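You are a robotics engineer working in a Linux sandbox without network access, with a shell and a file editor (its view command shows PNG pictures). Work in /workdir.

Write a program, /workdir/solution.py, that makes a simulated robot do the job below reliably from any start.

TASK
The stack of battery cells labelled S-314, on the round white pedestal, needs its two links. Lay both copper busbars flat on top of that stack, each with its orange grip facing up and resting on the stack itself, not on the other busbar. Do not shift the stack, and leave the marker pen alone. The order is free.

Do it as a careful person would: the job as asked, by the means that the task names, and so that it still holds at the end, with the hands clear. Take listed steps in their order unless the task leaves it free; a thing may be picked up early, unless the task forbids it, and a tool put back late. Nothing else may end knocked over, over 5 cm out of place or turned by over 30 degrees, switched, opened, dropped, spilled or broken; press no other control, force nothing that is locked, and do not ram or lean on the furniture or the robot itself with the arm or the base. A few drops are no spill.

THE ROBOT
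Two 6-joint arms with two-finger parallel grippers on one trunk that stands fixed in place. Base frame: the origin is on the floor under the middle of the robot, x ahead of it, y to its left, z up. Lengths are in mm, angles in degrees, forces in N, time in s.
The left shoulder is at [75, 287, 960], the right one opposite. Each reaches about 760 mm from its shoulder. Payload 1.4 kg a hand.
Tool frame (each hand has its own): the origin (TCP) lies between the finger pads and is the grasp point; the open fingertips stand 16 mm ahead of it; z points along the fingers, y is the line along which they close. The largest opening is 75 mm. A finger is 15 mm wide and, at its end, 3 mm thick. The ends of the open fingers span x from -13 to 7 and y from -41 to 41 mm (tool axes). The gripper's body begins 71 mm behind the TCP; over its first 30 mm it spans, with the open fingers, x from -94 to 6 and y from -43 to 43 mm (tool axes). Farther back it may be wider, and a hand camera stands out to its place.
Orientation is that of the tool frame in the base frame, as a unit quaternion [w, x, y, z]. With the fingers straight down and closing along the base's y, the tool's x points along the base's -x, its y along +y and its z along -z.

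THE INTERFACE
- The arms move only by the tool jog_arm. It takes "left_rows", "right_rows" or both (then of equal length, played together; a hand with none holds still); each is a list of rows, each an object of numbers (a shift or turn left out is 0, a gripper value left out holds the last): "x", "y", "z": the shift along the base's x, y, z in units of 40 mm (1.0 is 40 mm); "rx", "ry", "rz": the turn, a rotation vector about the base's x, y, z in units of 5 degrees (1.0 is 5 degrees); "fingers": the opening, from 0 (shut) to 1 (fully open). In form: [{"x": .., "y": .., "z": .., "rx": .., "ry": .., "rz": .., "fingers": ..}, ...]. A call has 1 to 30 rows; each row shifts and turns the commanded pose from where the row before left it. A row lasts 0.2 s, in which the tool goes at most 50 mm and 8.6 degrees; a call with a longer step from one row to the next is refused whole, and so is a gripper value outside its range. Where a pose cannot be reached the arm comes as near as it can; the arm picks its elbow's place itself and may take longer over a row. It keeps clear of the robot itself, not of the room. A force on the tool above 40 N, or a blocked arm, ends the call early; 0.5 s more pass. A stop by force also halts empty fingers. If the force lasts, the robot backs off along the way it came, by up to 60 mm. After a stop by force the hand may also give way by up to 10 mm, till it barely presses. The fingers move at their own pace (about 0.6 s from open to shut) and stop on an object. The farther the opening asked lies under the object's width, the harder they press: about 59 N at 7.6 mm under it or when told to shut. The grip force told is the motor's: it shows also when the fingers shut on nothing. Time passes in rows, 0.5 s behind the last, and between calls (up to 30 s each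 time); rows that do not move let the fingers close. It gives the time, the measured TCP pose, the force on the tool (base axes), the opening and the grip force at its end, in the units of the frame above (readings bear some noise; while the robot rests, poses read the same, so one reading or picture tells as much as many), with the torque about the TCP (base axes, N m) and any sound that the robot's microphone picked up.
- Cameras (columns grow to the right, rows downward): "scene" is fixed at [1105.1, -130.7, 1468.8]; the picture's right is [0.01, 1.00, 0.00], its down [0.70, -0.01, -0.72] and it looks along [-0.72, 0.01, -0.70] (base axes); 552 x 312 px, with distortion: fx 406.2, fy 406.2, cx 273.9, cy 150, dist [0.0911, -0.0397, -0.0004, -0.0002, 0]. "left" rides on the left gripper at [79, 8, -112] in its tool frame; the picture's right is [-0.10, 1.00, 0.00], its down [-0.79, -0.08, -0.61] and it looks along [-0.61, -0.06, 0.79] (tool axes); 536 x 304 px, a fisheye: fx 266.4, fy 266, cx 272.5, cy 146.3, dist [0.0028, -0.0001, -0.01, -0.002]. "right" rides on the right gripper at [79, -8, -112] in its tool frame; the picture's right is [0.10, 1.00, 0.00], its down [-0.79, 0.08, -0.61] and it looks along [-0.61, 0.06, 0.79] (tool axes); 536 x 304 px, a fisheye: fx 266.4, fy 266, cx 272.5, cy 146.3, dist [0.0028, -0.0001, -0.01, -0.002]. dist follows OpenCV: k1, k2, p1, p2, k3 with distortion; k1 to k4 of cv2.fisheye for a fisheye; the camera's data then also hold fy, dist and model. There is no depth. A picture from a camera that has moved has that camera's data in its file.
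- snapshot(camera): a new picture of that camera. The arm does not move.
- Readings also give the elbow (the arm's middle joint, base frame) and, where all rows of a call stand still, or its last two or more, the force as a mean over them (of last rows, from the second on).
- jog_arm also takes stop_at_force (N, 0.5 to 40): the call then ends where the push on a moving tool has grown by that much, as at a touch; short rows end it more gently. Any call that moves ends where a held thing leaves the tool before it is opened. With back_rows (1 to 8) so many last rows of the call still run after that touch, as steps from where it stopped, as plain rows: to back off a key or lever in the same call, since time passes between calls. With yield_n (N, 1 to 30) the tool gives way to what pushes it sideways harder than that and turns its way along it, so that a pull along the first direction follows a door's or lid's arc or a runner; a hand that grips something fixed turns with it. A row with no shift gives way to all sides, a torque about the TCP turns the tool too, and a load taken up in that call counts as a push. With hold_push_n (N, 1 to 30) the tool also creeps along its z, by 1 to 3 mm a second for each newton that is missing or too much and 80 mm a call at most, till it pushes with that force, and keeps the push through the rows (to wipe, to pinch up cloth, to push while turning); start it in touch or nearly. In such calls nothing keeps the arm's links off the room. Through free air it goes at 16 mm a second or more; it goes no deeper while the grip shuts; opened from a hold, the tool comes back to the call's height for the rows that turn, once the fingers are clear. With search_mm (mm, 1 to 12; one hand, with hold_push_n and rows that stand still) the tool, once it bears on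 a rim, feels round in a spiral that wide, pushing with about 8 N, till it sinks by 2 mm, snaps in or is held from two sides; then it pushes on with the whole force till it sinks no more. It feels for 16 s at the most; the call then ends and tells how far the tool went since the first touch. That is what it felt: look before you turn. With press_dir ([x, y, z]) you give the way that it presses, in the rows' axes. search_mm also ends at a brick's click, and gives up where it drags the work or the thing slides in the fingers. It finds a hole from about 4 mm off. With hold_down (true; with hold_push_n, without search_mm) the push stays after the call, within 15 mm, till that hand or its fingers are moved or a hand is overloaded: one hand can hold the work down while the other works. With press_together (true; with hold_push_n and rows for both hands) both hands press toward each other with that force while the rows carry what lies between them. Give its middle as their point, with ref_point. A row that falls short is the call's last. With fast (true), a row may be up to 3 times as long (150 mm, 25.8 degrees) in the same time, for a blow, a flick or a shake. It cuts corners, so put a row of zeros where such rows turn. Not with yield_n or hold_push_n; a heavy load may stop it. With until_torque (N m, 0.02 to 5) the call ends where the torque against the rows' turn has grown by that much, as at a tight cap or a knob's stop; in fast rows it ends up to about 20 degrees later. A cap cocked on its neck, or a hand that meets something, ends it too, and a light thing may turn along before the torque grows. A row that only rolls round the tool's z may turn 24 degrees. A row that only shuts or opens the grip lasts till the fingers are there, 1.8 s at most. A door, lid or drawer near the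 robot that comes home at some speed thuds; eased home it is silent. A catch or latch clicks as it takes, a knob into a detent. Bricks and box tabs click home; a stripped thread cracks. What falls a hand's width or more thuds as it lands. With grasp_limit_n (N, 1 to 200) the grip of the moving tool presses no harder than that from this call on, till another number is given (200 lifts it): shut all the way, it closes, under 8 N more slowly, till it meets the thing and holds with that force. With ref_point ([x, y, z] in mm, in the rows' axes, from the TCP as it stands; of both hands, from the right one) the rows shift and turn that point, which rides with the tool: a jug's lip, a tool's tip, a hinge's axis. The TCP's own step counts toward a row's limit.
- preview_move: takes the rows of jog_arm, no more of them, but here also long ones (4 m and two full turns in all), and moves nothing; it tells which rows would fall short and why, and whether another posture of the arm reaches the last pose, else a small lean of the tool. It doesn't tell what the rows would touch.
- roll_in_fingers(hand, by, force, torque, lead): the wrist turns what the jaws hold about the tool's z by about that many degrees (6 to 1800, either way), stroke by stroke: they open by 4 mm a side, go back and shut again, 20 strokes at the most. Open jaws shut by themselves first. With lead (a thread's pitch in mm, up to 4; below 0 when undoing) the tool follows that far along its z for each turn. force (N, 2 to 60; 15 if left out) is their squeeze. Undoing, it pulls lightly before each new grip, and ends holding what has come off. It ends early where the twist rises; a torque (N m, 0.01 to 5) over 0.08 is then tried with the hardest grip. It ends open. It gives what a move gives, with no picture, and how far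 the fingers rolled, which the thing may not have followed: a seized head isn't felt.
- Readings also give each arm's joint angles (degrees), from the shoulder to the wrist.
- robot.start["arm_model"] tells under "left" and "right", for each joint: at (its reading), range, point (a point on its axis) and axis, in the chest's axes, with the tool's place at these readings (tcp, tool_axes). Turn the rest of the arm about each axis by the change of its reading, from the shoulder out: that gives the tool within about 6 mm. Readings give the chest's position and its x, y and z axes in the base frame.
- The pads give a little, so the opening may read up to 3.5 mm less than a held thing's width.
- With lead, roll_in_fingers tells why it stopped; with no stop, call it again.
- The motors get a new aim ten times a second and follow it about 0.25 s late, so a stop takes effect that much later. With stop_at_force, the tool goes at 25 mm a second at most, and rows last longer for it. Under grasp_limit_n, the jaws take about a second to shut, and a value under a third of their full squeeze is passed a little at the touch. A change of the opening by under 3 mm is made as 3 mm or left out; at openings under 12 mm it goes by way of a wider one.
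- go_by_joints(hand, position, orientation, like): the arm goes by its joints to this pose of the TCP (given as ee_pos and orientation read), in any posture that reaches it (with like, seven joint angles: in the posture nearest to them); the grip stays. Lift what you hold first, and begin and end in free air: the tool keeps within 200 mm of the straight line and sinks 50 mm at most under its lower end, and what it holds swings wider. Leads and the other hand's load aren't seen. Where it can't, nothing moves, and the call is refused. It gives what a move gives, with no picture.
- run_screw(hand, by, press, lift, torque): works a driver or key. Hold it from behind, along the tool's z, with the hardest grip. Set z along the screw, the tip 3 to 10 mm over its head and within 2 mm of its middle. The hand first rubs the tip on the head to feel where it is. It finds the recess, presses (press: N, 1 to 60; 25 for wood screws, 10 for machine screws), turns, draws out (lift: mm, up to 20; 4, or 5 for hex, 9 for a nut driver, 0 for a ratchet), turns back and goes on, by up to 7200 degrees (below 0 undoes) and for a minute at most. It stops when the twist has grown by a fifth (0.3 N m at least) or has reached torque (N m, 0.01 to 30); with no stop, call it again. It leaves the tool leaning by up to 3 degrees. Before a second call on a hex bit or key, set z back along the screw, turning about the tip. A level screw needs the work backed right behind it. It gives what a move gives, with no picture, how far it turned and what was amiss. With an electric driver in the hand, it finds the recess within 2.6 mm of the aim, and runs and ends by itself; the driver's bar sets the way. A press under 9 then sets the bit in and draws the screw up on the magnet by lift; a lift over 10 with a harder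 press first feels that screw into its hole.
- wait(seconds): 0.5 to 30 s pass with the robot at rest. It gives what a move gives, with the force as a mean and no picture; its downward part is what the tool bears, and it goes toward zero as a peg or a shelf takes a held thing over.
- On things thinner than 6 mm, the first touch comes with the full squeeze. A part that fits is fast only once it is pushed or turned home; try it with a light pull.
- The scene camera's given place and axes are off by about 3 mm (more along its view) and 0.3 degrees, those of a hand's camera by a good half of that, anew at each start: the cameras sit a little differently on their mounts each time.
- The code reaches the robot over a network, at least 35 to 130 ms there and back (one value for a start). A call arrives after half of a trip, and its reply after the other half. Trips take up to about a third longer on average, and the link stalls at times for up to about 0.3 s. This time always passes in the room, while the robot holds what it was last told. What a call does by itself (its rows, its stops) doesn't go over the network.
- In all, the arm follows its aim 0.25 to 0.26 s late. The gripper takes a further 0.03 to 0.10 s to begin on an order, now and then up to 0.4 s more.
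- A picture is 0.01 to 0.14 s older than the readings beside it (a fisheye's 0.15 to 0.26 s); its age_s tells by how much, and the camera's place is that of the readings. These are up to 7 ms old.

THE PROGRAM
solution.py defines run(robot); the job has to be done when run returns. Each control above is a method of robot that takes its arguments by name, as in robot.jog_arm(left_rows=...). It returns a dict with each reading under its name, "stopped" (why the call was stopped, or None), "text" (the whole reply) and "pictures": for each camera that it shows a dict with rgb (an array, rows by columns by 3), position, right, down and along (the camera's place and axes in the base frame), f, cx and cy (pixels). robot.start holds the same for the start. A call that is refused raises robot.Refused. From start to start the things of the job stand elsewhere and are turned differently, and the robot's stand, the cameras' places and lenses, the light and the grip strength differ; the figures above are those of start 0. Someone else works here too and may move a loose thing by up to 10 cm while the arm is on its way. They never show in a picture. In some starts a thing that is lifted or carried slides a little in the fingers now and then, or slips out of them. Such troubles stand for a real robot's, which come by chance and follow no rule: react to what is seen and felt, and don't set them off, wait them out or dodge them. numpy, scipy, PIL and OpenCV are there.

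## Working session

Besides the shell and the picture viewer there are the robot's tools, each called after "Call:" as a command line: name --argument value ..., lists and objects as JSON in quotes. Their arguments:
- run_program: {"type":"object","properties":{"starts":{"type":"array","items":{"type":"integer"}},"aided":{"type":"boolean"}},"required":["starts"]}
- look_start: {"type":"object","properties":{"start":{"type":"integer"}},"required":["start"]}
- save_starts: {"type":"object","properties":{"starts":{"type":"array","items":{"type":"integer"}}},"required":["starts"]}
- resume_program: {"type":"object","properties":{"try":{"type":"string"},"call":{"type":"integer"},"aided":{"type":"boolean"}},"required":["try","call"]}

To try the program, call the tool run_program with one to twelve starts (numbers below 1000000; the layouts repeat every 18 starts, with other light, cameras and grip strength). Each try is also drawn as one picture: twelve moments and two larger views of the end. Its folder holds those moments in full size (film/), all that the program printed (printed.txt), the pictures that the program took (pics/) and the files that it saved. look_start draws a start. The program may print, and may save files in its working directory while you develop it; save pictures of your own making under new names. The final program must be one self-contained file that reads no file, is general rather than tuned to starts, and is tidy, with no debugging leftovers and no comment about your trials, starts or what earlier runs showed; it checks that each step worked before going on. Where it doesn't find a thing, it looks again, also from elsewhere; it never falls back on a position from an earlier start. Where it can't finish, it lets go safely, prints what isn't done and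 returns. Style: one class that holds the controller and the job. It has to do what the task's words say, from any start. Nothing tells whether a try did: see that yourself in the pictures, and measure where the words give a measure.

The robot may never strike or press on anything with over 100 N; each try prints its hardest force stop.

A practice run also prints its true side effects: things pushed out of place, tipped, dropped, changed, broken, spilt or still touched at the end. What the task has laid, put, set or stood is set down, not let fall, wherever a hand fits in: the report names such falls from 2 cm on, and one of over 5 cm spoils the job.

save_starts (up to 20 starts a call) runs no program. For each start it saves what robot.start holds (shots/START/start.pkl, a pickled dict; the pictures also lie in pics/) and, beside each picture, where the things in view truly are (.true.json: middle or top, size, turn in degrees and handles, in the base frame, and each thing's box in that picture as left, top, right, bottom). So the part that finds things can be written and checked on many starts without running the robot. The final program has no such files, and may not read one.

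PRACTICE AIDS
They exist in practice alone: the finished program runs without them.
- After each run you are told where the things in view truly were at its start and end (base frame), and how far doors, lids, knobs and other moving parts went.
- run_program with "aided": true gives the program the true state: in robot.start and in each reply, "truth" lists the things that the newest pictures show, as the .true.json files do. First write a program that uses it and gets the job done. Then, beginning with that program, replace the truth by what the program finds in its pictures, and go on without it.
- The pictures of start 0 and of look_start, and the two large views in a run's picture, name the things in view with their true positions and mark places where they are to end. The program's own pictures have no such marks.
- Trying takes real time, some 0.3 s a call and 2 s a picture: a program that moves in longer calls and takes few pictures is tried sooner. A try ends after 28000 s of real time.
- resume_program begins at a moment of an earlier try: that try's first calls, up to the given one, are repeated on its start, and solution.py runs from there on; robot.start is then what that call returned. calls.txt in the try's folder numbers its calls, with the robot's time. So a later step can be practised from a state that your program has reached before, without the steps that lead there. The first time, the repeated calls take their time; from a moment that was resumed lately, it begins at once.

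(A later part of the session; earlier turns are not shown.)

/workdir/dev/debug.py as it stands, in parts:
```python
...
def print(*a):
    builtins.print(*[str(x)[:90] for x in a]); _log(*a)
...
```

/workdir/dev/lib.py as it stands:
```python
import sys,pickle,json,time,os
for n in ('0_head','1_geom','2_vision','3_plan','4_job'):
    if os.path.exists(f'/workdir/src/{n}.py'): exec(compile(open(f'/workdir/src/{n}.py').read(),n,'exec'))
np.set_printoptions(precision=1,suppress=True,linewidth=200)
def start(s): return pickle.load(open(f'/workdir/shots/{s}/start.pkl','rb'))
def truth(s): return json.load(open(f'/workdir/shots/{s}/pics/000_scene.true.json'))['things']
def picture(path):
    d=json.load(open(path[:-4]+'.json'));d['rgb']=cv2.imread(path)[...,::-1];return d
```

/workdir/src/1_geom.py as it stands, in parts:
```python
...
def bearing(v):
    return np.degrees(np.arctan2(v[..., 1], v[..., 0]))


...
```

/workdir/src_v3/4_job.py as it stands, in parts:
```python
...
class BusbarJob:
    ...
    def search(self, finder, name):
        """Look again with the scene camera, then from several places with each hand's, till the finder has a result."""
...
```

Call:
run_program --starts '[138,139,140,141,142,143]' --aided true

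```text
start 138: the program ran to its end; ended at 221 s after 177 calls; force stops 0; side effects: none; picture: runs/030_start138/film.png
truly, at the start (base frame, mm): copper busbar middle [658.0, -218.0, 777.0], turned -43.0 degrees; cell stack middle [821.0, -184.0, 818.0], turned -110.0 degrees; copper busbar middle [540.0, -32.0, 777.0], turned 160.0 degrees
truly, at the end (base frame, mm): copper busbar middle [664.0, -218.0, 777.0], turned -42.0 degrees; cell stack middle [821.0, -184.0, 818.0], turned -110.0 degrees; copper busbar middle [540.0, -32.0, 777.0], turned 160.0 degrees
Setback: the held busbar was not seen on the stack.
Setback: the held busbar was not seen on the stack.
Setback: the held busbar was not seen on the stack.
Setback: the held busbar was not seen on the stack.
Setback: the held busbar was not seen on the stack.
Not done: 2 of the two busbars not seen lying on the stack (the held busbar was not seen o

start 139: the program ran to its end; ended at 191 s after 115 calls; force stops 0; side effects: none; picture: runs/030_start139/film.png
truly, at the start (base frame, mm): copper busbar middle [552.0, -16.0, 777.0], turned -1.0 degrees; cell stack middle [781.0, -27.0, 818.0], turned 20.0 degrees; copper busbar middle [513.0, 144.0, 777.0], turned -105.0 degrees
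truly, at the end (base frame, mm): copper busbar middle [732.0, -47.0, 873.0], turned -72.0 degrees; cell stack middle [781.0, -27.0, 818.0], turned 20.0 degrees; copper busbar middle [771.0, -32.0, 868.0], turned -72.0 degrees
Setback: something has been moved.
STAGED as fallen
Setback: the busbar is not where it was seen.
Setback: the busbar is not where it was seen.
Setback: the busbar is not where it was seen.
Setback: a busbar has to stay where it fell on the stack.
Both busbars lie on the stack.

start 140: the program ran to its end; ended at 310 s after 189 calls; force stops 0; side effects: none; picture: runs/030_start140/film.png
truly, at the start (base frame, mm): copper busbar middle [610.0, -61.0, 777.0], turned -125.0 degrees; cell stack middle [704.0, -149.0, 818.0], turned 54.0 degrees; copper busbar middle [550.0, 115.0, 777.0], turned 118.0 degrees
truly, at the end (base frame, mm): copper busbar middle [693.0, -167.0, 868.0], turned -38.0 degrees; cell stack middle [704.0, -149.0, 818.0], turned 54.0 degrees; copper busbar middle [714.0, -131.0, 868.0], turned -37.0 degrees
Setback: stopped in row 6 (right hand): the held thing left the tool; the commanded pose i
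Setback: stopped in row 5 (right hand): the held thing left the tool; the commanded pose i
Setback: stopped in row 11 (right hand): the held thing left the tool; the commanded pose 
Setback: the busbar is not where it was seen.
STAGED as fallen
Setback: the busbar is not where it was seen.
Setback: the busbar is not where it was seen.
Setback: the busbar is not where it was seen.
Setback: the busbar is not where it was seen.
Setback: a busbar has to stay where it fell on the stack.
Both busbars lie on the stack.

start 141: the program ran to its end; ended at 223 s after 131 calls; force stops 0; side effects: none; picture: runs/030_start141/film.png
truly, at the start (base frame, mm): copper busbar middle [509.0, -71.0, 777.0], turned -100.0 degrees; cell stack middle [678.0, -141.0, 818.0], turned 126.0 degrees; copper busbar middle [445.0, 72.0, 777.0], turned 94.0 degrees
truly, at the end (base frame, mm): copper busbar middle [646.0, -102.0, 873.0], turned -146.0 degrees; cell stack middle [678.0, -141.0, 818.0], turned 126.0 degrees; copper busbar middle [673.0, -130.0, 868.0], turned 39.0 degrees
Setback: the busbar is not where it was seen.
STAGED as fallen
Setback: the busbar is not where it was seen.
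Setback: the busbar is not where it was seen.
Setback: the busbar is not where it was seen.
Setback: the busbar is not where it was seen.
Setback: a busbar has to stay where it fell on the stack.
Both busbars lie on the stack.

start 142: the program ran to its end; ended at 227 s after 169 calls; force stops 0; side effects: none; picture: runs/030_start142/film.png
truly, at the start (base frame, mm): copper busbar middle [500.0, -63.0, 777.0], turned -20.0 degrees; cell stack middle [716.0, 52.0, 818.0], turned -133.0 degrees; copper busbar middle [536.0, 144.0, 777.0], turned -16.0 degrees
truly, at the end (base frame, mm): copper busbar middle [522.0, -145.0, 777.0], turned -25.0 degrees; cell stack middle [716.0, 52.0, 818.0], turned -133.0 degrees; copper busbar middle [536.0, 144.0, 777.0], turned -16.0 degrees
Setback: the busbar is not where it was seen.
Setback: the held busbar was not seen on the stack.
Setback: the held busbar was not seen on the stack.
Setback: the held busbar was not seen on the stack.
Setback: the held busbar was not seen on the stack.
Setback: the held busbar was not seen on the stack.
Not done: 2 of the two busbars not seen lying on the stack (the held busbar was not seen o

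start 143: the program ran to its end; ended at 192 s after 145 calls; force stops 0; side effects: none; picture: runs/030_start143/film.png
truly, at the start (base frame, mm): copper busbar middle [583.0, 76.0, 777.0], turned -32.0 degrees; cell stack middle [631.0, -97.0, 818.0], turned -180.0 degrees; copper busbar middle [433.0, 75.0, 777.0], turned 176.0 degrees; marker pen middle [660.0, 189.0, 779.0], turned -135.0 degrees
truly, at the end (base frame, mm): copper busbar middle [606.0, -97.0, 868.0], turned -89.0 degrees; cell stack middle [631.0, -97.0, 818.0], turned -180.0 degrees; copper busbar middle [647.0, -97.0, 868.0], turned 89.0 degrees
STAGED as fallen
STAGED as fallen
Both busbars lie on the stack.
```

```bash
cd /workdir && cut -c1-220 runs/030_start138/log.txt | head -30; cut -c1-220 runs/030_start142/log.txt | head -50; ls runs/030_start138/pics/*.png | head -30 | xargs -n1 basename | tr '\n' ' '; echo;  ls runs/030_start142/pics/*.png | head -50 | xargs -n1 basename | tr '\n' ' '; cat dev/crop.py dev/mont.py
```

```text
4 survey stack [ 828.3 -179.7] y-110 [ 665.1 -212.9  770. ] y137 r0 m0.09 s1.13 [658 -218 777 y-43 t0] [540 -32 777 y160 t0]
4 choose_grasp right ends=True cost 7 head 407 tilt 45 layer right [658 -218 777 y-43 t0] [540 -32 777 y160 t0]
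13 sight d[-3.9 -2.9 -2. ] E[-0.6  3.4 -0. ] miss[-49.8  -1.5  40.7] r0 m0.05 str456 [658 -218 777 y-43 t0] [540 -32 777 y160 t0]
15 sight d[-5.2 -0.2 -1.2] E[-0.5  3.8  0.8] miss[-13.4  -1.6  20.6] r0 m0.05 str483 [658 -218 777 y-43 t0] [540 -32 777 y160 t0]
19 touch_down err [ 3.9 -2.   3.4] str487 [659 -217 777 y-43 t0] [540 -32 777 y160 t0]
19 sight d[-3.1 -1.  -1. ] E[-0.6  2.4  0.3] miss[-0.1 -2.3  4.1] r0 m0.06 str486 [659 -217 777 y-43 t0] [540 -32 777 y160 t0]
22 check_hold [11.7  1.7 19.9] rot[-0.8 -0.5  0.4] w42.8 [657 -218 808 y-42 t1] [540 -32 777 y160 t0]
28 check_hold [12.6  0.4 18.8] rot[ 1.  -0.2  2. ] w42.8 [819 -206 898 y-90 t37] [540 -32 777 y160 t0]
28 hover [ 830.9 -199.7  866. ] y-90 tilt 82 cost 36 err [ -5.3  -2.4 -14. ] [819 -206 898 y-90 t37] [540 -32 777 y160 t0]
34 touch_down err [-0.5 -1.9 -0. ] str509 [823 -201 878 y-88 t41] [540 -32 777 y160 t0]
34 correct 3.8 [-0.2  0.1] off [-2.  -0.8  5. ] -7.3 tilt 82.0 [823 -201 878 y-88 t41] [540 -32 777 y160 t0]
37 check_hold [12.6  0.8 18.5] rot[-0.6 -0.7  0.5] w42.8 [813 -157 903 y-76 t38] [540 -32 777 y160 t0]
37 hover [ 823.2 -151.7  866. ] y-70 tilt 82 cost 42 err [-3.6  0.2 -9.7] [813 -157 903 y-76 t38] [540 -32 777 y160 t0]
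44 touch_down err [ 0.7 -0.1  1.2] str509 [818 -155 879 y-77 t41] [540 -32 777 y160 t0]
44 correct 17.9 [ 14.1 -13.8] off [-16.1  13.    6.2] -1.6 tilt 82.0 [818 -155 879 y-77 t41] [540 -32 777 y160 t0]
52 touch_down err [-0.  -0.4  0.8] str499 [803 -142 880 y-72 t40] [540 -32 777 y160 t0]
Setback: the held busbar was not seen on the stack.
56 check_hold [12.7  0.7 18.6] rot[ 0.5 -0.3  1.5] w42.8 [812 -190 899 y-91 t37] [540 -32 777 y160 t0]
56 hover [ 835.9 -199.7  866. ] y-90 tilt 82 cost 29 err [ -2.9  -0.8 -14.9] [812 -190 899 y-91 t37] [540 -32 777 y160 t0]
61 touch_down err [-0.6  0.5 -2.5] str504 [815 -188 877 y-90 t39] [540 -32 777 y160 t0]
61 correct 25.2 [-18.2   3.2] off [2.1 9.8 4.5] -15.4 tilt 82.0 [815 -188 877 y-90 t39] [540 -32 777 y160 t0]
66 check_hold [12.6  1.2 18.4] rot[-0.7 -0.7  0.6] w42.8 [813 -170 894 y-69 t37] [540 -32 777 y160 t0]
66 hover [ 817.5 -177.5  861. ] y-55 tilt 82 cost 63 err [ -2.4  -1.1 -12.9] [813 -170 894 y-69 t37] [540 -32 777 y160 t0]
71 touch_down err [-0.1 -2.6  2.3] str507 [816 -174 874 y-71 t39] [540 -32 777 y160 t0]
Setback: the held busbar was not seen on the stack.
89 touch_down err [-1.7 -1.3  0.2] str486 [658 -218 777 y-42 t0] [540 -32 777 y160 t0]
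92 let_go  [658 -218 777 y-42 t0] [540 -32 777 y160 t0]
92 put_back  [658 -218 777 y-42 t0] [540 -32 777 y160 t0]
98 survey stack [ 828.2 -179.7] y-110 [ 665.3 -213.4  770. ] y138 r0 m0.09 s1.13 [658 -218 777 y-42 t0] [540 -32 777 y160 t0]
98 choose_grasp right ends=True cost 9 head 408 tilt 45 layer right [658 -218 777 y-42 t0] [540 -32 777 y160 t0]
6 survey stack [715.6  53.7] y-133 [536.3 148.6 770. ] y164 r0 m0.08 s1.01 | [499.9 -59.1 770. ] y159 r0 m0.07 s1.07 [500 -63 777 y-20 t0] [536 144 777 y-16 t0]
6 choose_grasp right ends=True cost 5 head 429 tilt 45 layer right [500 -63 777 y-20 t0] [536 144 777 y-16 t0]
12 sight d[ 6.2  1.6 -4.7] E[-2.9  3.3  2.4] miss[-54.    4.8  46.7] r0 m0.11 str357 [500 -63 777 y-20 t0] [536 144 777 y-16 t0]
Setback: the busbar is not where it was seen.
20 survey stack [715.6  53.7] y-133 [536.3 148.6 770. ] y164 r0 m0.08 s1.01 | [ 509.  -138.8  770. ] y157 r0 m0.06 s1.13 [509 -142 777 y-23 t0] [536 144 777 y-16 t0]
20 choose_grasp right ends=True cost 7 head 427 tilt 45 layer right [509 -142 777 y-23 t0] [536 144 777 y-16 t0]
26 sight d[ 6.4  2.  -6.6] E[-2.8  4.7  2.4] miss[-58.8   2.1  44.5] r0 m0.09 str356 [509 -142 777 y-23 t0] [536 144 777 y-16 t0]
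28 sight d[ 7.   3.4 -5.4] E[-3.2  5.3  1.6] miss[-12.9   0.8  24.5] r0 m0.05 str378 [509 -142 777 y-23 t0] [536 144 777 y-16 t0]
32 touch_down err [ 4.2 -1.2  4.8] str378 [510 -142 777 y-23 t0] [536 144 777 y-16 t0]
32 sight d[ 7.4  2.4 -4.2] E[-2.9  4.5  1.6] miss[ 1.4 -3.   4.8] r0 m0.07 str378 [510 -142 777 y-23 t0] [536 144 777 y-16 t0]
36 check_hold [11.8  0.1 21.3] rot[-2.6 -3.7  3.4] w42.8 [512 -145 810 y-24 t1] [536 144 777 y-16 t0]
42 check_hold [13.6 -0.  17.8] rot[-1.9 -3.1  3.7] w42.8 [700 37 896 y-44 t31] [536 144 777 y-16 t0]
42 hover [707.1  44.5 861. ] y-43 tilt 74 cost 9 err [-3.8 -2.8 -9.1] [700 37 896 y-44 t31] [536 144 777 y-16 t0]
48 touch_down err [3.  2.2 3.5] str496 [708 42 874 y-44 t33] [536 144 777 y-16 t0]
48 correct 7.3 [ 7.4 -2.8] off [-2.2  4.4  8.5] 2.6 tilt 74.0 [708 42 874 y-44 t33] [536 144 777 y-16 t0]
56 touch_down err [ 2.3 -3.5 -0.3] str494 [699 39 874 y-41 t33] [536 144 777 y-16 t0]
Setback: the held busbar was not seen on the stack.
59 check_hold [13.1  0.4 18. ] rot[-2.7 -3.2  3.1] w42.8 [696 37 894 y-42 t30] [536 144 777 y-16 t0]
59 hover [707.1  44.5 861. ] y-43 tilt 74 cost 10 err [ -1.4  -2.2 -13.4] [696 37 894 y-42 t30] [536 144 777 y-16 t0]
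67 touch_down err [-0.4  1.3  0.9] str493 [698 41 874 y-42 t33] [536 144 777 y-16 t0]
Setback: the held busbar was not seen on the stack.
90 touch_down err [0.1 1.  0.3] str378 [514 -145 777 y-24 t0] [536 144 777 y-16 t0]
93 let_go  [514 -145 777 y-24 t0] [536 144 777 y-16 t0]
93 put_back  [514 -145 777 y-24 t0] [536 144 777 y-16 t0]
98 survey stack [715.6  53.7] y-133 [536.2 148.6 770. ] y164 r0 m0.08 s1.01 | [ 513.7 -141.3  770. ] y155 r0 m0.06 s1.13 [514 -145 777 y-24 t0] [536 144 777 y-16 t0]
98 choose_grasp right ends=True cost 6 head 425 tilt 45 layer right [514 -145 777 y-24 t0] [536 144 777 y-16 t0]
104 sight d[ 7.5  0.6 -6.5] E[-2.8  4.1  1.9] miss[-57.4   6.4  46.2] r0 m0.10 str354 [514 -145 777 y-24 t0] [536 144 777 y-16 t0]
106 sight d[ 7.4  3.5 -5.7] E[-3.1  5.1  1.9] miss[-13.8  -1.2  22.3] r0 m0.05 str377 [514 -145 777 y-24 t0] [536 144 777 y-16 t0]
110 touch_down err [3.9 0.7 4.3] str381 [515 -144 777 y-26 t0] [536 144 777 y-16 t0]
110 sight d[ 7.6  4.  -4.5] E[-2.9  4.5  0.7] miss[ 1.7 -2.9  4.4] r0 m0.06 str382 [515 -144 777 y-26 t0] [536 144 777 y-16 t0]
114 check_hold [12.9 -0.  19.8] rot[-2.6 -3.3  2.3] w42.8 [515 -146 809 y-25 t1] [536 144 777 y-16 t0]
119 check_hold [14.3 -0.1 16.4] rot[-1.4 -2.8  2.6] w42.8 [691 39 899 y-42 t31] [536 144 777 y-16 t0]
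119 hover [707.1  44.5 861. ] y-43 tilt 74 cost 9 err [ -6.   -3.5 -10.8] [691 39 899 y-42 t31] [536 144 777 y-16 t0]
127 touch_down err [-1.1  2.6 -0.7] str496 [697 44 874 y-41 t33] [536 144 777 y-16 t0]
Setback: the held busbar was not seen on the stack.
130 check_hold [13.8 -0.3 17.4] rot[-3.7 -3.2  1. ] w42.8 [695 43 902 y-41 t35] [536 144 777 y-16 t0]
130 hover [707.1  44.5 861. ] y-43 tilt 78 cost 10 err [-0.6  0.6 -6.5] [695 43 902 y-41 t35] [536 144 777 y-16 t0]
137 touch_down err [2.9 1.  1.2] str485 [700 41 875 y-43 t36] [536 144 777 y-16 t0]
Setback: the held busbar was not seen on the stack.
159 touch_down err [ 1.7 -0.7  0.2] str382 [519 -146 777 y-25 t0] [536 144 777 y-16 t0]
162 let_go  [519 -146 777 y-25 t0] [536 144 777 y-16 t0]
162 put_back  [519 -146 777 y-25 t0] [536 144 777 y-16 t0]
167 survey stack [715.6  53.7] y-133 [536.3 148.6 770. ] y164 r0 m0.08 s1.01 | [ 519.1 -142.5  770. ] y155 r0 m0.06 s1.13 [519 -146 777 y-25 t0] [536 144 777 y-16 t0]
167 choose_grasp right ends=True cost 6 head 425 tilt 45 layer right [519 -146 777 y-25 t0] [536 144 777 y-16 t0]
173 sight d[ 7.3  2.2 -6.7] E[-2.7  4.7  2.7] miss[-58.4   5.4  48.1] r0 m0.05 str358 [519 -146 777 y-25 t0] [536 144 777 y-16 t0]
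175 sight d[ 7.2  3.5 -5.3] E[-2.8  5.8  2.7] miss[-11.9  -0.4  24.3] r0 m0.04 str388 [519 -146 777 y-25 t0] [536 144 777 y-16 t0]
179 touch_down err [2.6 2.5 5.1] str389 [520 -146 777 y-25 t0] [536 144 777 y-16 t0]
179 sight d[ 7.3  4.3 -4.6] E[-2.8  4.7  3.2] miss[ 2.8 -1.4  5.8] r0 m0.06 str391 [520 -146 777 y-25 t0] [536 144 777 y-16 t0]
182 check_hold [14.6 -0.3 20.8] rot[-2.8 -4.3  1.4] w42.8 [521 -147 809 y-25 t1] [536 144 777 y-16 t0]
188 check_hold [15.7 -0.  18.4] rot[-1.3 -4.2  2.1] w42.8 [692 38 899 y-43 t32] [536 144 777 y-16 t0]
000_left.png 000_right.png 000_scene.png 003_scene.png 006_scene.png 007_right.png 009_right.png 014_right.png 017_right.png 020_right.png 021_scene.png 028_scene.png 031_right.png 032_scene.png 040_scene.png 049_scene.png 052_right.png 053_scene.png 060_scene.png 063_right.png 064_scene.png 071_scene.png 094_scene.png 097_scene.png 098_right.png 100_right.png 105_right.png 108_right.png 111_right.png 112_scene.png 
000_left.png 000_right.png 000_scene.png 004_scene.png 007_scene.png 008_right.png 010_right.png 013_scene.png 016_scene.png 017_right.png 019_right.png 024_right.png 027_right.png 030_right.png 031_scene.png 038_scene.png 047_scene.png 050_right.png 051_scene.png 059_scene.png 086_scene.png 089_scene.png 090_right.png 092_right.png 097_right.png 100_right.png 103_right.png 104_scene.png 112_scene.png 115_right.png 116_scene.png 124_scene.png 148_scene.png 150_scene.png 151_right.png 153_right.png 157_right.png 161_right.png 163_right.png 164_scene.png 171_scene.png exec(open('/workdir/dev/lib.py').read())
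# usage: crop.py cols  path x y z ...   zoomed crops round a point -> m0.png
a=sys.argv[2:]; cols=int(sys.argv[1]); ims=[]
for i in range(0,len(a),4):
    v=make_view(picture(a[i])); p=np.array(list(map(float,a[i+1:i+4])))
    half=int(max(20,75*v.K[0,0]/np.linalg.norm(p-v.position))); c=np.round(project(v,p[None])[0]).astype(int)
    big=cv2.copyMakeBorder(v.rgb[...,::-1].copy(),400,400,400,400,0)
    im=cv2.resize(big[c[1]+400-half*3//4:c[1]+400+half*3//4,c[0]+400-half:c[0]+400+half],(440,330),interpolation=cv2.INTER_CUBIC)
    cv2.putText(im,a[i][5:-4].replace('/pics',''),(5,14),0,0.5,(0,255,0),1);ims.append(im)
while len(ims)%cols: ims.append(0*ims[0])
cv2.imwrite('/workdir/m0.png',np.vstack([np.hstack(ims[i:i+cols]) for i in range(0,len(ims),cols)]))
import sys,cv2,numpy as np,glob
def mont(files,out,cols=3,scale=1):
    ims=[]
    for f in files:
        im=cv2.imread(f);c=np.zeros((312,552,3),np.uint8);h,w=min(312,im.shape[0]),min(552,im.shape[1]);c[:h,:w]=im[:h,:w]
        c=cv2.resize(c,None,fx=scale,fy=scale,interpolation=cv2.INTER_CUBIC)
        cv2.putText(c,f.split('/')[-1][:-4],(5,14),0,0.45,(0,0,255),1);ims.append(c)
    while len(ims)%cols: ims.append(np.zeros_like(ims[0]))
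    cv2.imwrite(out,np.vstack([np.hstack(ims[i:i+cols]) for i in range(0,len(ims),cols)]))
if __name__=='__main__':
    mont(sys.argv[3:],'/workdir/m0.png',int(sys.argv[1]),float(sys.argv[2]))
```

```bash
cd /workdir && A=runs/030_start138/pics; B=runs/030_start142/pics; python3 dev/crop.py 3 $A/028_scene.png 828 -180 866 $A/040_scene.png 828 -180 866 $A/049_scene.png 828 -180 866 $A/060_scene.png 828 -180 866 $B/038_scene.png 715 53 866 $B/047_scene.png 715 53 866 $B/059_scene.png 715 53 866 $B/124_scene.png 715 53 866 $A/003_scene.png 828 -180 866 && python3 -c "
import cv2,numpy as np
a=cv2.imread('runs/030_start138/pics/040_scene.png');b=cv2.imread('runs/030_start142/pics/047_scene.png')
cv2.imwrite('m1.png',np.hstack([a,b]))" && echo ok
```

```text
ok
```

View /workdir/m0.png

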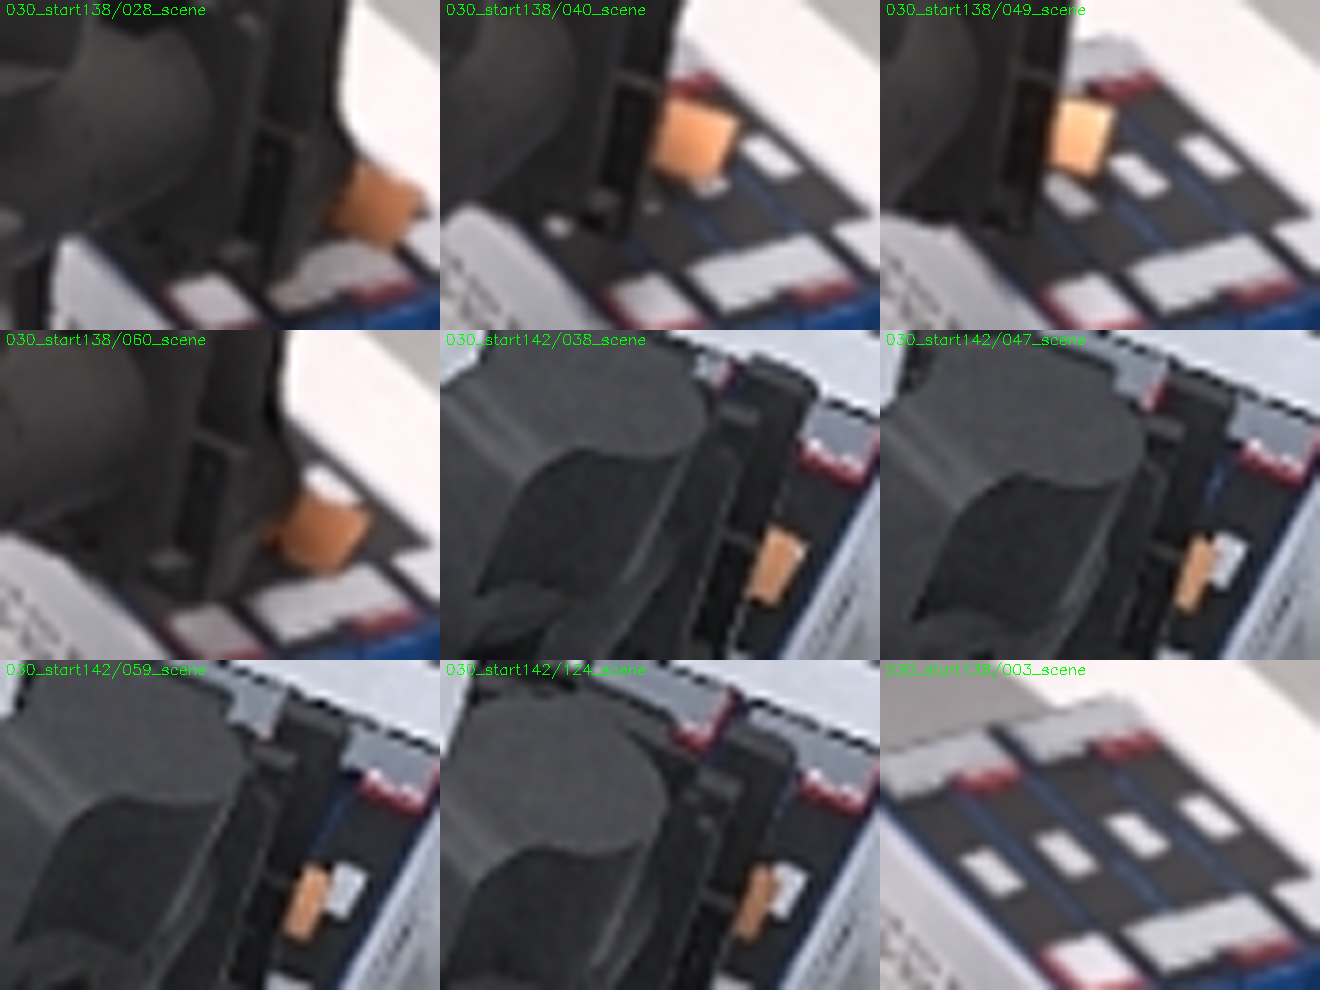

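View /workdir/m1.png

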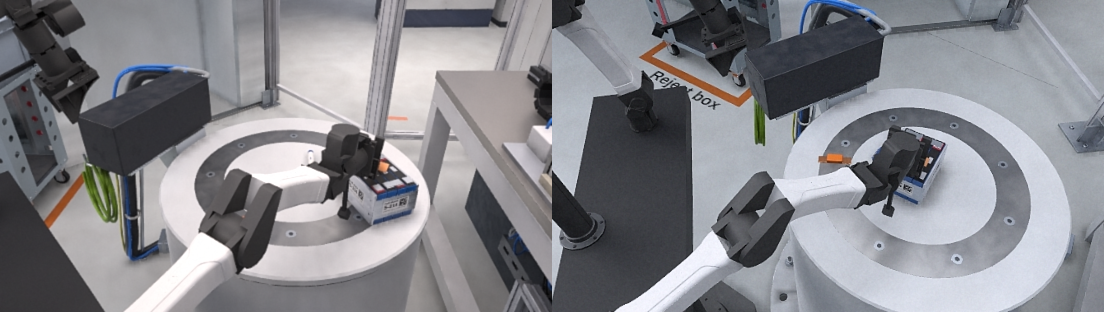

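```bash
cd /workdir && cat > /tmp/cams.py <<'EOF'
exec(open('/workdir/dev/lib.py').read())
import glob,re
o=[]
for s in range(116):
    p=start(s)['pictures']['scene'];t=[x for x in truth(s) if 'stack' in x['name']]
    if not t: print(s,'no stack');continue
    d=np.array(p['position'])-t[0]['centre']
    o.append((s,bearing(d),np.degrees(np.arctan2(d[2]-46,np.hypot(*d[:2]))),np.linalg.norm(d)))
o=np.array(o);o=o[np.argsort(o[:,1])]
print(' '.join(f'{int(s)}:{b:.0f}/{e:.0f}/{r:.0f}' for s,b,e,r in o))
for d in sorted(glob.glob('/workdir/runs/0[123]*_start*')):
    if not os.path.exists(d+'/log.txt') or not os.path.exists(d+'/pics/000_scene.json'): continue
    L=open(d+'/log.txt').read().splitlines();first=True;out=[]
    for l in L:
        if ' correct ' in l and first: out.append(re.search(r'correct (\S+ \[.*?\])',l).group(1)+' yaw'+l.split('] ')[2].split()[0]);first=False
        if 'let_go' in l and out: first=True
    c=np.array(json.load(open(d+'/pics/000_scene.json'))['position'])-(730,-100,860)
    if out: print(d[14:],f'{bearing(c):.0f}',out)
EOF
python3 /tmp/cams.py; python3 dev/mont.py 2 1 runs/030_start138/pics/000_scene.png runs/030_start138/pics/003_scene.png runs/030_start142/pics/000_scene.png runs/030_start142/pics/004_scene.png
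```

```text
62:-141/45/1502 66:-95/65/904 61:-94/62/823 104:-81/64/799 92:-78/39/896 27:-76/42/750 89:-71/56/779 38:-69/62/904 49:-63/39/1074 94:-60/47/728 18:-59/50/783 72:-54/56/750 112:-48/57/744 42:-43/47/696 114:-42/47/694 69:-39/57/728 11:-38/46/684 12:-37/64/763 103:-37/55/767 17:-34/64/781 31:-32/58/729 88:-30/56/725 24:-30/62/738 40:-30/61/739 71:-29/56/740 29:-29/59/736 33:-28/69/780 32:-28/60/1099 59:-26/58/721 102:-25/66/770 9:-25/48/694 73:-23/44/686 79:-22/46/671 7:-18/51/743 6:-18/72/777 93:-15/58/1106 45:-14/63/761 34:-14/48/674 81:-9/63/763 50:-9/59/722 30:-6/60/761 47:-6/48/689 101:-5/55/1078 0:-5/61/734 3:-5/50/716 111:-3/55/727 106:-2/42/1050 39:-1/65/776 97:1/46/674 36:3/51/698 87:5/49/690 25:8/52/703 19:9/58/775 16:12/53/694 15:13/53/722 4:13/58/728 78:14/60/728 86:16/55/1090 8:19/50/689 107:19/51/738 85:20/61/741 67:20/49/687 63:20/42/1063 37:21/69/890 53:21/54/762 100:22/42/748 22:23/73/830 52:23/59/760 44:28/52/1081 105:32/47/721 98:33/54/731 35:33/58/785 14:34/52/744 43:34/57/750 65:34/54/759 2:35/52/732 82:35/54/806 60:37/44/691 57:37/55/779 115:38/45/722 95:38/47/1078 10:39/59/826 84:41/55/821 55:42/49/806 41:43/64/790 20:44/64/768 109:48/41/800 5:48/58/776 76:48/54/768 51:52/61/820 108:54/66/826 58:56/55/789 64:56/51/849 56:58/43/727 91:59/57/857 28:60/46/857 90:61/55/815 68:63/42/796 74:63/61/815 110:64/46/743 13:65/41/755 46:67/39/881 21:68/55/850 1:73/52/1375 80:77/59/848 75:82/53/912 54:82/39/848 70:86/66/888 48:100/40/1050 26:103/41/898 23:113/30/1138 113:121/38/1172 83:126/42/1340 96:130/31/926 99:132/43/1354 77:137/29/1031
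014_start1 79 ['8.6 [-2.4 -8.1] yaw1.0', '4.3 [-1.   3.2] yaw-1.1']
014_start2 47 ['19.7 [-14.3 -14.3] yaw-0.3', '2.3 [ 1.2 -2.2] yaw1.3']
014_start3 -13 ['15.2 [-14.8   6.2] yaw-0.0', '2.3 [ 1.4 -0.8] yaw-1.1']
014_start7 -15 ['8.5 [5.7 0.8] yaw6.3', '5.7 [2.6 1.2] yaw-2.0']
014_start8 21 ['3.5 [-3.2 -0.5] yaw-1.1', '3.2 [2.2 1.6] yaw-2.5']
014_start9 -27 ['2.4 [2.2 0.2] yaw0.3', '1.4 [-1.2  0.6] yaw-0.1']
015_start10 26 ['5.6 [-2.3 -3.8] yaw-2.8', '5.4 [-3.3  0.7] yaw2.8']
015_start11 -43 ['9.5 [-5.2 -7.7] yaw-2.5', '4.5 [0.7 3.8] yaw-5.5']
015_start12 -39 ['5.7 [-5.6 -0.7] yaw0.2', '3.0 [ 1.6 -0.5] yaw1.4']
015_start13 64 ['7.8 [-8.1  2.4] yaw0.4', '4.4 [ 2.3 -4. ] yaw3.0']
015_start14 30 ['14.1 [-14.6  -0.6] yaw3.3', '2.1 [0.5 1.2] yaw1.0']
015_start15 8 ['8.9 [-10.9  -3.7] yaw-0.5', '2.8 [ 2.6 -0.8] yaw-1.4']
015_start16 32 ['12.8 [-11.2  -6.4] yaw-0.4', '3.6 [-3.9  1.3] yaw0.2']
015_start17 -47 ['8.0 [-6.9  0.5] yaw2.1', '1.9 [ 1.5 -0.5] yaw1.0']
015_start22 11 ['3.2 [-2.8  3.3] yaw-0.2']
015_start23 109 ['29.0 [-21.3 -14.7] yaw6.5']
015_start30 -15 ['1.3 [-0.   1.6] yaw-0.5', '2.6 [-1.7 -0.9] yaw1.1']
015_start6 1 ['5.9 [-0.8 -6.5] yaw-1.3', '2.2 [0.8 1.2] yaw1.6']
016_start1 79 ['6.6 [ 0.7 -6.7] yaw1.6']
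016_start10 26 ['7.0 [1.8 6.1] yaw-2.7', '3.8 [ 0.6 -0.8] yaw3.2']
016_start22 11 ['1.5 [-0.4  0.9] yaw-1.6']
016_start23 109 ['22.3 [-10.5 -16.6] yaw6.2', '3.9 [ 4.1 -1.1] yaw2.9']
016_start4 6 ['3.1 [-1.5  4. ] yaw0.1']
016_start5 47 ['8.2 [-5.2 -4.6] yaw2.5', '4.6 [3.1 1.3] yaw-1.3']
028_start0 -5 ['9.2 [ 7.3 -3. ] yaw2.8', '5.8 [ 3.9 -2.8] yaw2.3']
028_start7 -15 ['6.7 [ 4.7 -1.3] yaw3.6', '3.1 [ 2.3 -1.8] yaw1.6']
029_start126 34 ['8.7 [7.  3.1] yaw3.3', '3.5 [ 0.4 -2.4] yaw0.9']
029_start127 45 ['9.7 [-4.2 -8.1] yaw1.2', '3.7 [-0.4  3.7] yaw0.4']
029_start128 80 ['6.3 [-6.4  0.4] yaw-0.5', '3.5 [2.  1.9] yaw-1.8']
029_start129 2 ['5.0 [-3.2  5.3] yaw0.5', '5.6 [ 4.6 -3.5] yaw-0.1']
029_start130 -43 ['4.5 [-3.1 -2.6] yaw0.9', '10.4 [5.3 5.4] yaw-4.0']
029_start131 49 ['8.9 [-6.3 -5.2] yaw1.7', '4.3 [3.6 2.3] yaw0.8']
029_start132 30 ['3.9 [-2.6  0.6] yaw3.0', '5.4 [-3.4 -1. ] yaw-0.7']
029_start133 70 ['11.4 [-9.8  0.8] yaw3.4', '3.3 [-1.  -2.1] yaw6.0']
029_start134 96 ['4.9 [ 1.2 -5.5] yaw1.1', '4.3 [-3.4  0.1] yaw-1.2']
029_start135 -78 ['6.8 [-1.5 -5.1] yaw-3.0', '4.6 [ 0.  -2.4] yaw3.4']
029_start136 41 ['6.8 [0.4 7. ] yaw-2.2', '1.7 [-1.2 -0.8] yaw-2.4']
029_start137 48 ['2.8 [-1.2  3. ] yaw1.0', '5.1 [-2.3  0.7] yaw-4.8']
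030_start138 -141 ['3.8 [-0.2  0.1] yaw-7.3']
030_start139 -5 ['4.4 [-3.9  3.6] yaw-0.5', '3.8 [3.  1.8] yaw-0.5']
030_start140 50 ['9.6 [-1.3 -7. ] yaw5.9', '3.2 [ 2.8 -1.6] yaw7.8']
030_start141 -48 ['7.8 [-8.4 -1.6] yaw-2.1', '8.6 [-6.8  5.1] yaw-1.6']
030_start142 -129 ['7.3 [ 7.4 -2.8] yaw2.6']
030_start143 -14 ['7.0 [-4.6  4.6] yaw2.8', '1.1 [-0.8  0.5] yaw2.6', '2.4 [ 1.1 -1.9] yaw1.2', '1.5 [-0.9  0.9] yaw0.4']
```

```bash
cd /workdir && for s in 139 140 141; do echo == $s; grep -A12 STAGED runs/030_start$s/log.txt | cut -c1-230; done; grep -A22 STAGED runs/030_start143/log.txt | cut -c1-230 | head -24; python3 - <<'EOF'
import glob,os,re
for s in (139,140,141,143):
    d=f'runs/030_start{s}'
    calls=[float(l.split()[1]) for l in open(d+'/calls.txt') if re.match(r'\d+ [\d.]+ s snapshot',l)]
    pics=[p for p in sorted(glob.glob(d+'/pics/*.png')) if not os.path.basename(p).startswith('000')]
    print(s,' '.join(f'{os.path.basename(p)[:-4]}@{t:.0f}' for p,t in zip(pics,calls) if 'scene' not in p))
EOF
```

```text
== 139
STAGED as fallen
102 survey stack [783.8 -27. ] y20 [774.6 -32.1 863.5] y108 r0 m0.10 s1.15 mg13 way[ 20.1 -34.1 -45.1] laid=True | [555.  -15.9 770. ] y-2 r0 m0.07 s1.02 [552 -16 777 y-1 t0] [771 -32 868 y-72 t0]
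102 choose_grasp right ends=True cost 49 head 378 tilt 82 layer right [552 -16 777 y-1 t0] [771 -32 868 y-72 t0]
Setback: the busbar is not where it was seen.
116 survey stack [783.8 -27. ] y20 [774.6 -32.1 863.5] y108 r0 m0.10 s1.15 mg13 way[ 20.2 -34.2 -45.2] laid=True | [555.  -15.9 770. ] y-2 r0 m0.07 s1.02 [552 -16 777 y-1 t0] [771 -32 868 y-72 t0]
116 choose_grasp right ends=True cost 69 head 378 tilt 82 layer right [552 -16 777 y-1 t0] [771 -32 868 y-72 t0]
Setback: the busbar is not where it was seen.
130 survey stack [783.8 -27. ] y20 [774.6 -32.1 863.5] y108 r0 m0.10 s1.15 mg13 way[ 20.2 -34.1 -45.2] laid=True | [555.  -15.9 770. ] y-2 r0 m0.07 s1.02 [552 -16 777 y-1 t0] [771 -32 868 y-72 t0]
130 choose_grasp right ends=True cost 89 head 378 tilt 82 layer right [552 -16 777 y-1 t0] [771 -32 868 y-72 t0]
Setback: the busbar is not where it was seen.
143 survey stack [783.8 -27. ] y20 [774.6 -32.1 863.5] y108 r0 m0.10 s1.15 mg13 way[ 20.2 -34.1 -45.2] laid=True | [555.  -15.9 770. ] y-2 r0 m0.07 s1.02 [552 -16 777 y-1 t0] [771 -32 868 y-72 t0]
Setback: a busbar has to stay where it fell on the stack.
143 survey stack [783.8 -27. ] y20 [774.6 -32.1 863.5] y108 r0 m0.10 s1.15 mg13 way[ 20.2 -34.2 -45.2] laid=True | [555.  -15.9 770. ] y-1 r0 m0.07 s1.02 [552 -16 777 y-1 t0] [771 -32 868 y-72 t0]
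== 140
STAGED as fallen
188 survey stack [ 699.2 -149.7] y54 [ 711.6 -130.5  863.5] y143 r0 m0.08 s1.19 mg13 way[  8.3 -21.7 -33.3] laid=True | [605.8 -63.1 770. ] y54 r0 m0.08 s1.11 [610 -62 777 y-125 t0] [714 -131 868 y-37 t0]
188 choose_grasp right ends=True cost 36 head 413 tilt 74 layer right [610 -62 777 y-125 t0] [714 -131 868 y-37 t0]
Setback: the busbar is not where it was seen.
200 survey stack [ 699.2 -149.7] y54 [ 711.6 -130.5  863.5] y143 r0 m0.08 s1.19 mg13 way[  8.2 -21.7 -33.2] laid=True | [605.8 -63.  770. ] y54 r0 m0.08 s1.11 [610 -62 777 y-125 t0] [714 -131 868 y-37 t0]
200 choose_grasp right ends=True cost 56 head 413 tilt 74 layer right [610 -62 777 y-125 t0] [714 -131 868 y-37 t0]
Setback: the busbar is not where it was seen.
212 survey stack [ 699.2 -149.7] y54 [ 711.5 -130.5  863.5] y143 r0 m0.07 s1.19 mg13 way[  8.3 -21.7 -33.2] laid=True | [605.8 -63.  770. ] y54 r0 m0.08 s1.11 [610 -62 777 y-125 t0] [714 -131 868 y-37 t0]
212 choose_grasp right ends=True cost 76 head 413 tilt 74 layer right [610 -62 777 y-125 t0] [714 -131 868 y-37 t0]
Setback: the busbar is not where it was seen.
224 survey stack [ 699.2 -149.7] y54 [ 711.6 -130.5  863.5] y143 r0 m0.08 s1.19 mg13 way[  8.3 -21.7 -33.3] laid=True | [605.8 -63.  770. ] y54 r0 m0.08 s1.11 [610 -62 777 y-125 t0] [714 -131 868 y-37 t0]
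224 choose_grasp right ends=True cost 96 head 413 tilt 74 layer right [610 -62 777 y-125 t0] [714 -131 868 y-37 t0]
Setback: the busbar is not where it was seen.
== 141
STAGED as fallen
75 search a busbar [ 546.5 -101.5  770. ] [566 -93 777 y-93 t0] [673 -130 868 y39 t0]
75 survey stack [ 675.  -141.5] y126 [ 671.4 -132.   863.5] y39 r0 m0.08 s1.22 mg12 way[ 20.2 -34.7 -45.2] laid=True | [ 546.5 -101.5  770. ] y85 r0 m0.15 s1.01 [566 -93 777 y-93 t0] [673 -130 868 y39 t0]
75 choose_grasp left ends=True cost 43 head 309 tilt 82 layer left [566 -93 777 y-93 t0] [673 -130 868 y39 t0]
Setback: the busbar is not where it was seen.
96 search a busbar [ 547.3 -101.5  770. ] [566 -93 777 y-93 t0] [673 -130 868 y39 t0]
96 survey stack [ 675.  -141.5] y126 [ 671.3 -131.9  863.5] y39 r0 m0.08 s1.22 mg12 way[ 20.2 -34.6 -45.2] laid=True | [ 547.3 -101.5  770. ] y85 r0 m0.14 s1.01 [566 -93 777 y-93 t0] [673 -130 868 y39 t0]
96 choose_grasp left ends=True cost 63 head 309 tilt 82 layer left [566 -93 777 y-93 t0] [673 -130 868 y39 t0]
Setback: the busbar is not where it was seen.
118 search a busbar [ 547.1 -101.5  770. ] [566 -93 777 y-93 t0] [673 -130 868 y39 t0]
118 survey stack [ 675.  -141.5] y126 [ 671.3 -131.8  863.5] y39 r0 m0.08 s1.22 mg12 way[ 20.1 -34.6 -45.1] laid=True | [ 547.1 -101.5  770. ] y86 r0 m0.14 s1.01 [566 -93 777 y-93 t0] [673 -130 868 y39 t0]
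118 choose_grasp left ends=True cost 83 head 309 tilt 82 layer left [566 -93 777 y-93 t0] [673 -130 868 y39 t0]
Setback: the busbar is not where it was seen.
STAGED as fallen
56 survey stack [635.2 -95. ] y180 [652.9 -95.9 863.5] y93 r0 m0.07 s1.12 mg13 way[ 12.2 -26.8 -37.1] laid=True | [588.1  77.  770. ] y148 r0 m0.08 s1.17 [583 76 777 y-32 t0] [648 -97 868 y93 t0]
56 choose_grasp right ends=True cost 32 head 363 tilt 55 layer right [583 76 777 y-32 t0] [648 -97 868 y93 t0]
62 sight d[-3.3  2.1  0.2] E[-0.8  1.8  2.1] miss[-51.3  -1.3  40.3] r0 m0.06 str410 [583 76 777 y-32 t0] [648 -97 868 y93 t0]
65 sight d[-3.1 -1.6  0.6] E[-0.8  1.7  2.1] miss[-13.7   2.8  21.9] r0 m0.11 str443 [583 76 777 y-32 t0] [648 -97 868 y93 t0]
69 touch_down err [2.6 1.3 2.8] str445 [583 76 777 y-32 t0] [648 -97 868 y93 t0]
69 sight d[-3.1 -1.   1.1] E[-0.6  1.4  4.5] miss[1.6 0.3 3. ] r0 m0.12 str444 [583 76 777 y-32 t0] [648 -97 868 y93 t0]
72 check_hold [12.1  0.2 17.9] rot[-2.  11.  -1.1] w43.0 [583 76 777 y-32 t0] [644 -98 898 y93 t1]
75 check_hold [11.4  0.5 18.9] rot[-1.1 10.2 -0.2] w43.0 [583 76 777 y-32 t0] [649 -98 899 y88 t11]
75 hover [652.7 -95.  861. ] y-90 tilt 66 cost 3 err [-1.2 -0.1 -4.3] [583 76 777 y-32 t0] [649 -98 899 y88 t11]
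80 touch_down err [-2.7 -1.2  2.7] str409 [583 76 777 y-32 t0] [647 -97 870 y89 t11]
80 correct 1.1 [-0.8  0.5] off [ 1.6 -0.3  4.3] 2.6 tilt 66.0 [583 76 777 y-32 t0] [647 -97 870 y89 t11]
84 let_go  [583 76 777 y-32 t0] [647 -97 868 y89 t0]
89 survey stack [635.1 -95. ] y180 [652.7 -95.5 863.5] y89 r0 m0.07 s1.12 mg14 way[ 13.8 -26.9 -38.8] laid=True | [588.  77. 770.] y148 r0 m0.08 s1.17 [583 76 777 y-32 t0] [647 -97 868 y89 t0]
89 choose_grasp left ends=False cost 14 head 328 tilt 45 layer right [583 76 777 y-32 t0] [647 -97 868 y89 t0]
95 sight d[  6.7 -16.4   0.6] E[ 2.4 -3.9  0.1] miss[-63.2   9.7  45.1] r0 m0.01 str366 [583 76 777 y-32 t0] [647 -97 868 y89 t0]
98 sight d[  3.7 -15.3   3.5] E[ 1.7 -3.6 -0.3] miss[-12.1  -1.6  13.9] r0 m0.01 str393 [583 76 777 y-32 t0] [647 -97 868 y89 t0]
101 touch_down err [-0.4 -0.2  2.1] str402 [583 76 777 y-32 t0] [647 -97 868 y89 t0]
101 sight d[  2.  -13.5   4.6] E[ 1.5 -3.  -0.6] miss[-0.5 -1.3  0.2] r0 m0.01 str401 [583 76 777 y-32 t0] [647 -97 868 y89 t0]
104 check_hold [ 7.2 -3.6 16.6] rot[-66.6   3.4 -62.3] w24.2 [577 72 807 y-33 t1] [647 -97 868 y89 t0]
106 check_hold [ 7.5 -4.  17.1] rot[-67.2   3.3 -61. ] w24.2 [536 92 807 y-37 t2] [647 -97 868 y89 t0]
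106 hover [548.  80. 770.] y324 tilt 49 cost 7 err [-5.   0.6 -6.7] [536 92 807 y-37 t2] [647 -97 868 y89 t0]
112 touch_down err [-4.5 -0.8 -1.6] str361 [537 92 778 y-37 t3] [647 -97 868 y89 t0]
--
139 008_left@12 010_left@15 015_left@18 018_left@22 021_left@25 044_right@63 046_right@65 051_right@68 054_right@72 057_right@78 083_right@110 090_right@123 096_right@137 102_right@151 104_right@153 108_right@157 112_right@160 114_right@167
140 008_right@14 010_right@16 016_right@21 019_right@24 030_right@42 032_right@44 037_right@48 049_right@67 051_right@70 056_right@73 059_right@77 069_left@95 076_right@109 078_right@112 083_right@115 086_right@118 089_right@123 103_right@145 105_right@147 109_right@151 113_right@154 115_right@160 143_right@194 148_right@207 153_right@219 158_right@231 164_right@245 166_right@247 170_right@250 173_right@253 175_right@257 189_right@278 191_right@281 195_right@284 198_right@288 201_right@294
141 008_left@14 015_left@27 017_left@29 023_left@34 026_left@37 029_left@43 053_right@71 059_left@82 065_right@92 071_left@103 077_right@114 083_left@125 088_right@136 093_right@145 098_right@154 103_right@163 109_left@174 111_left@178 116_left@182 120_left@186 122_left@192
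143 008_right@14 010_right@16 016_right@21 020_right@24 024_right@32 052_right@63 054_right@65 060_right@69 063_right@73 066_right@75 083_left@96 085_left@98 090_left@101 093_left@104 095_left@106 111_right@128 113_right@130 117_right@133 121_right@137 124_right@142 140_right@164 142_right@166 147_right@170 151_right@174 153_right@176 156_right@178
```

```bash
cd /workdir && python3 dev/mont.py 2 1 runs/030_start139/pics/083_right.png runs/030_start140/pics/143_right.png runs/030_start141/pics/059_left.png runs/030_start143/pics/052_right.png runs/030_start138/pics/003_scene.png runs/030_start141/pics/0{48,49,50,51}_scene.png 2>/dev/null || (ls runs/030_start141/pics | grep scene.png | tr '\n' ' ')
```

```text
000_scene.png 004_scene.png 007_scene.png 011_scene.png 014_scene.png 030_scene.png 036_scene.png 044_scene.png 050_scene.png 051_scene.png 058_scene.png 062_scene.png 063_scene.png 070_scene.png 074_scene.png 075_scene.png 082_scene.png 085_scene.png 086_scene.png 092_scene.png 095_scene.png 096_scene.png 100_scene.png 101_scene.png 108_scene.png 123_scene.png 130_scene.png 137_scene.png 145_scene.png 150_scene.png 
```

```bash
cd /workdir && python3 dev/mont.py 2 1 runs/030_start139/pics/083_right.png runs/030_start140/pics/143_right.png runs/030_start141/pics/059_left.png runs/030_start143/pics/052_right.png runs/030_start138/pics/003_scene.png runs/030_start141/pics/050_scene.png && echo ok
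```

```text
ok
```

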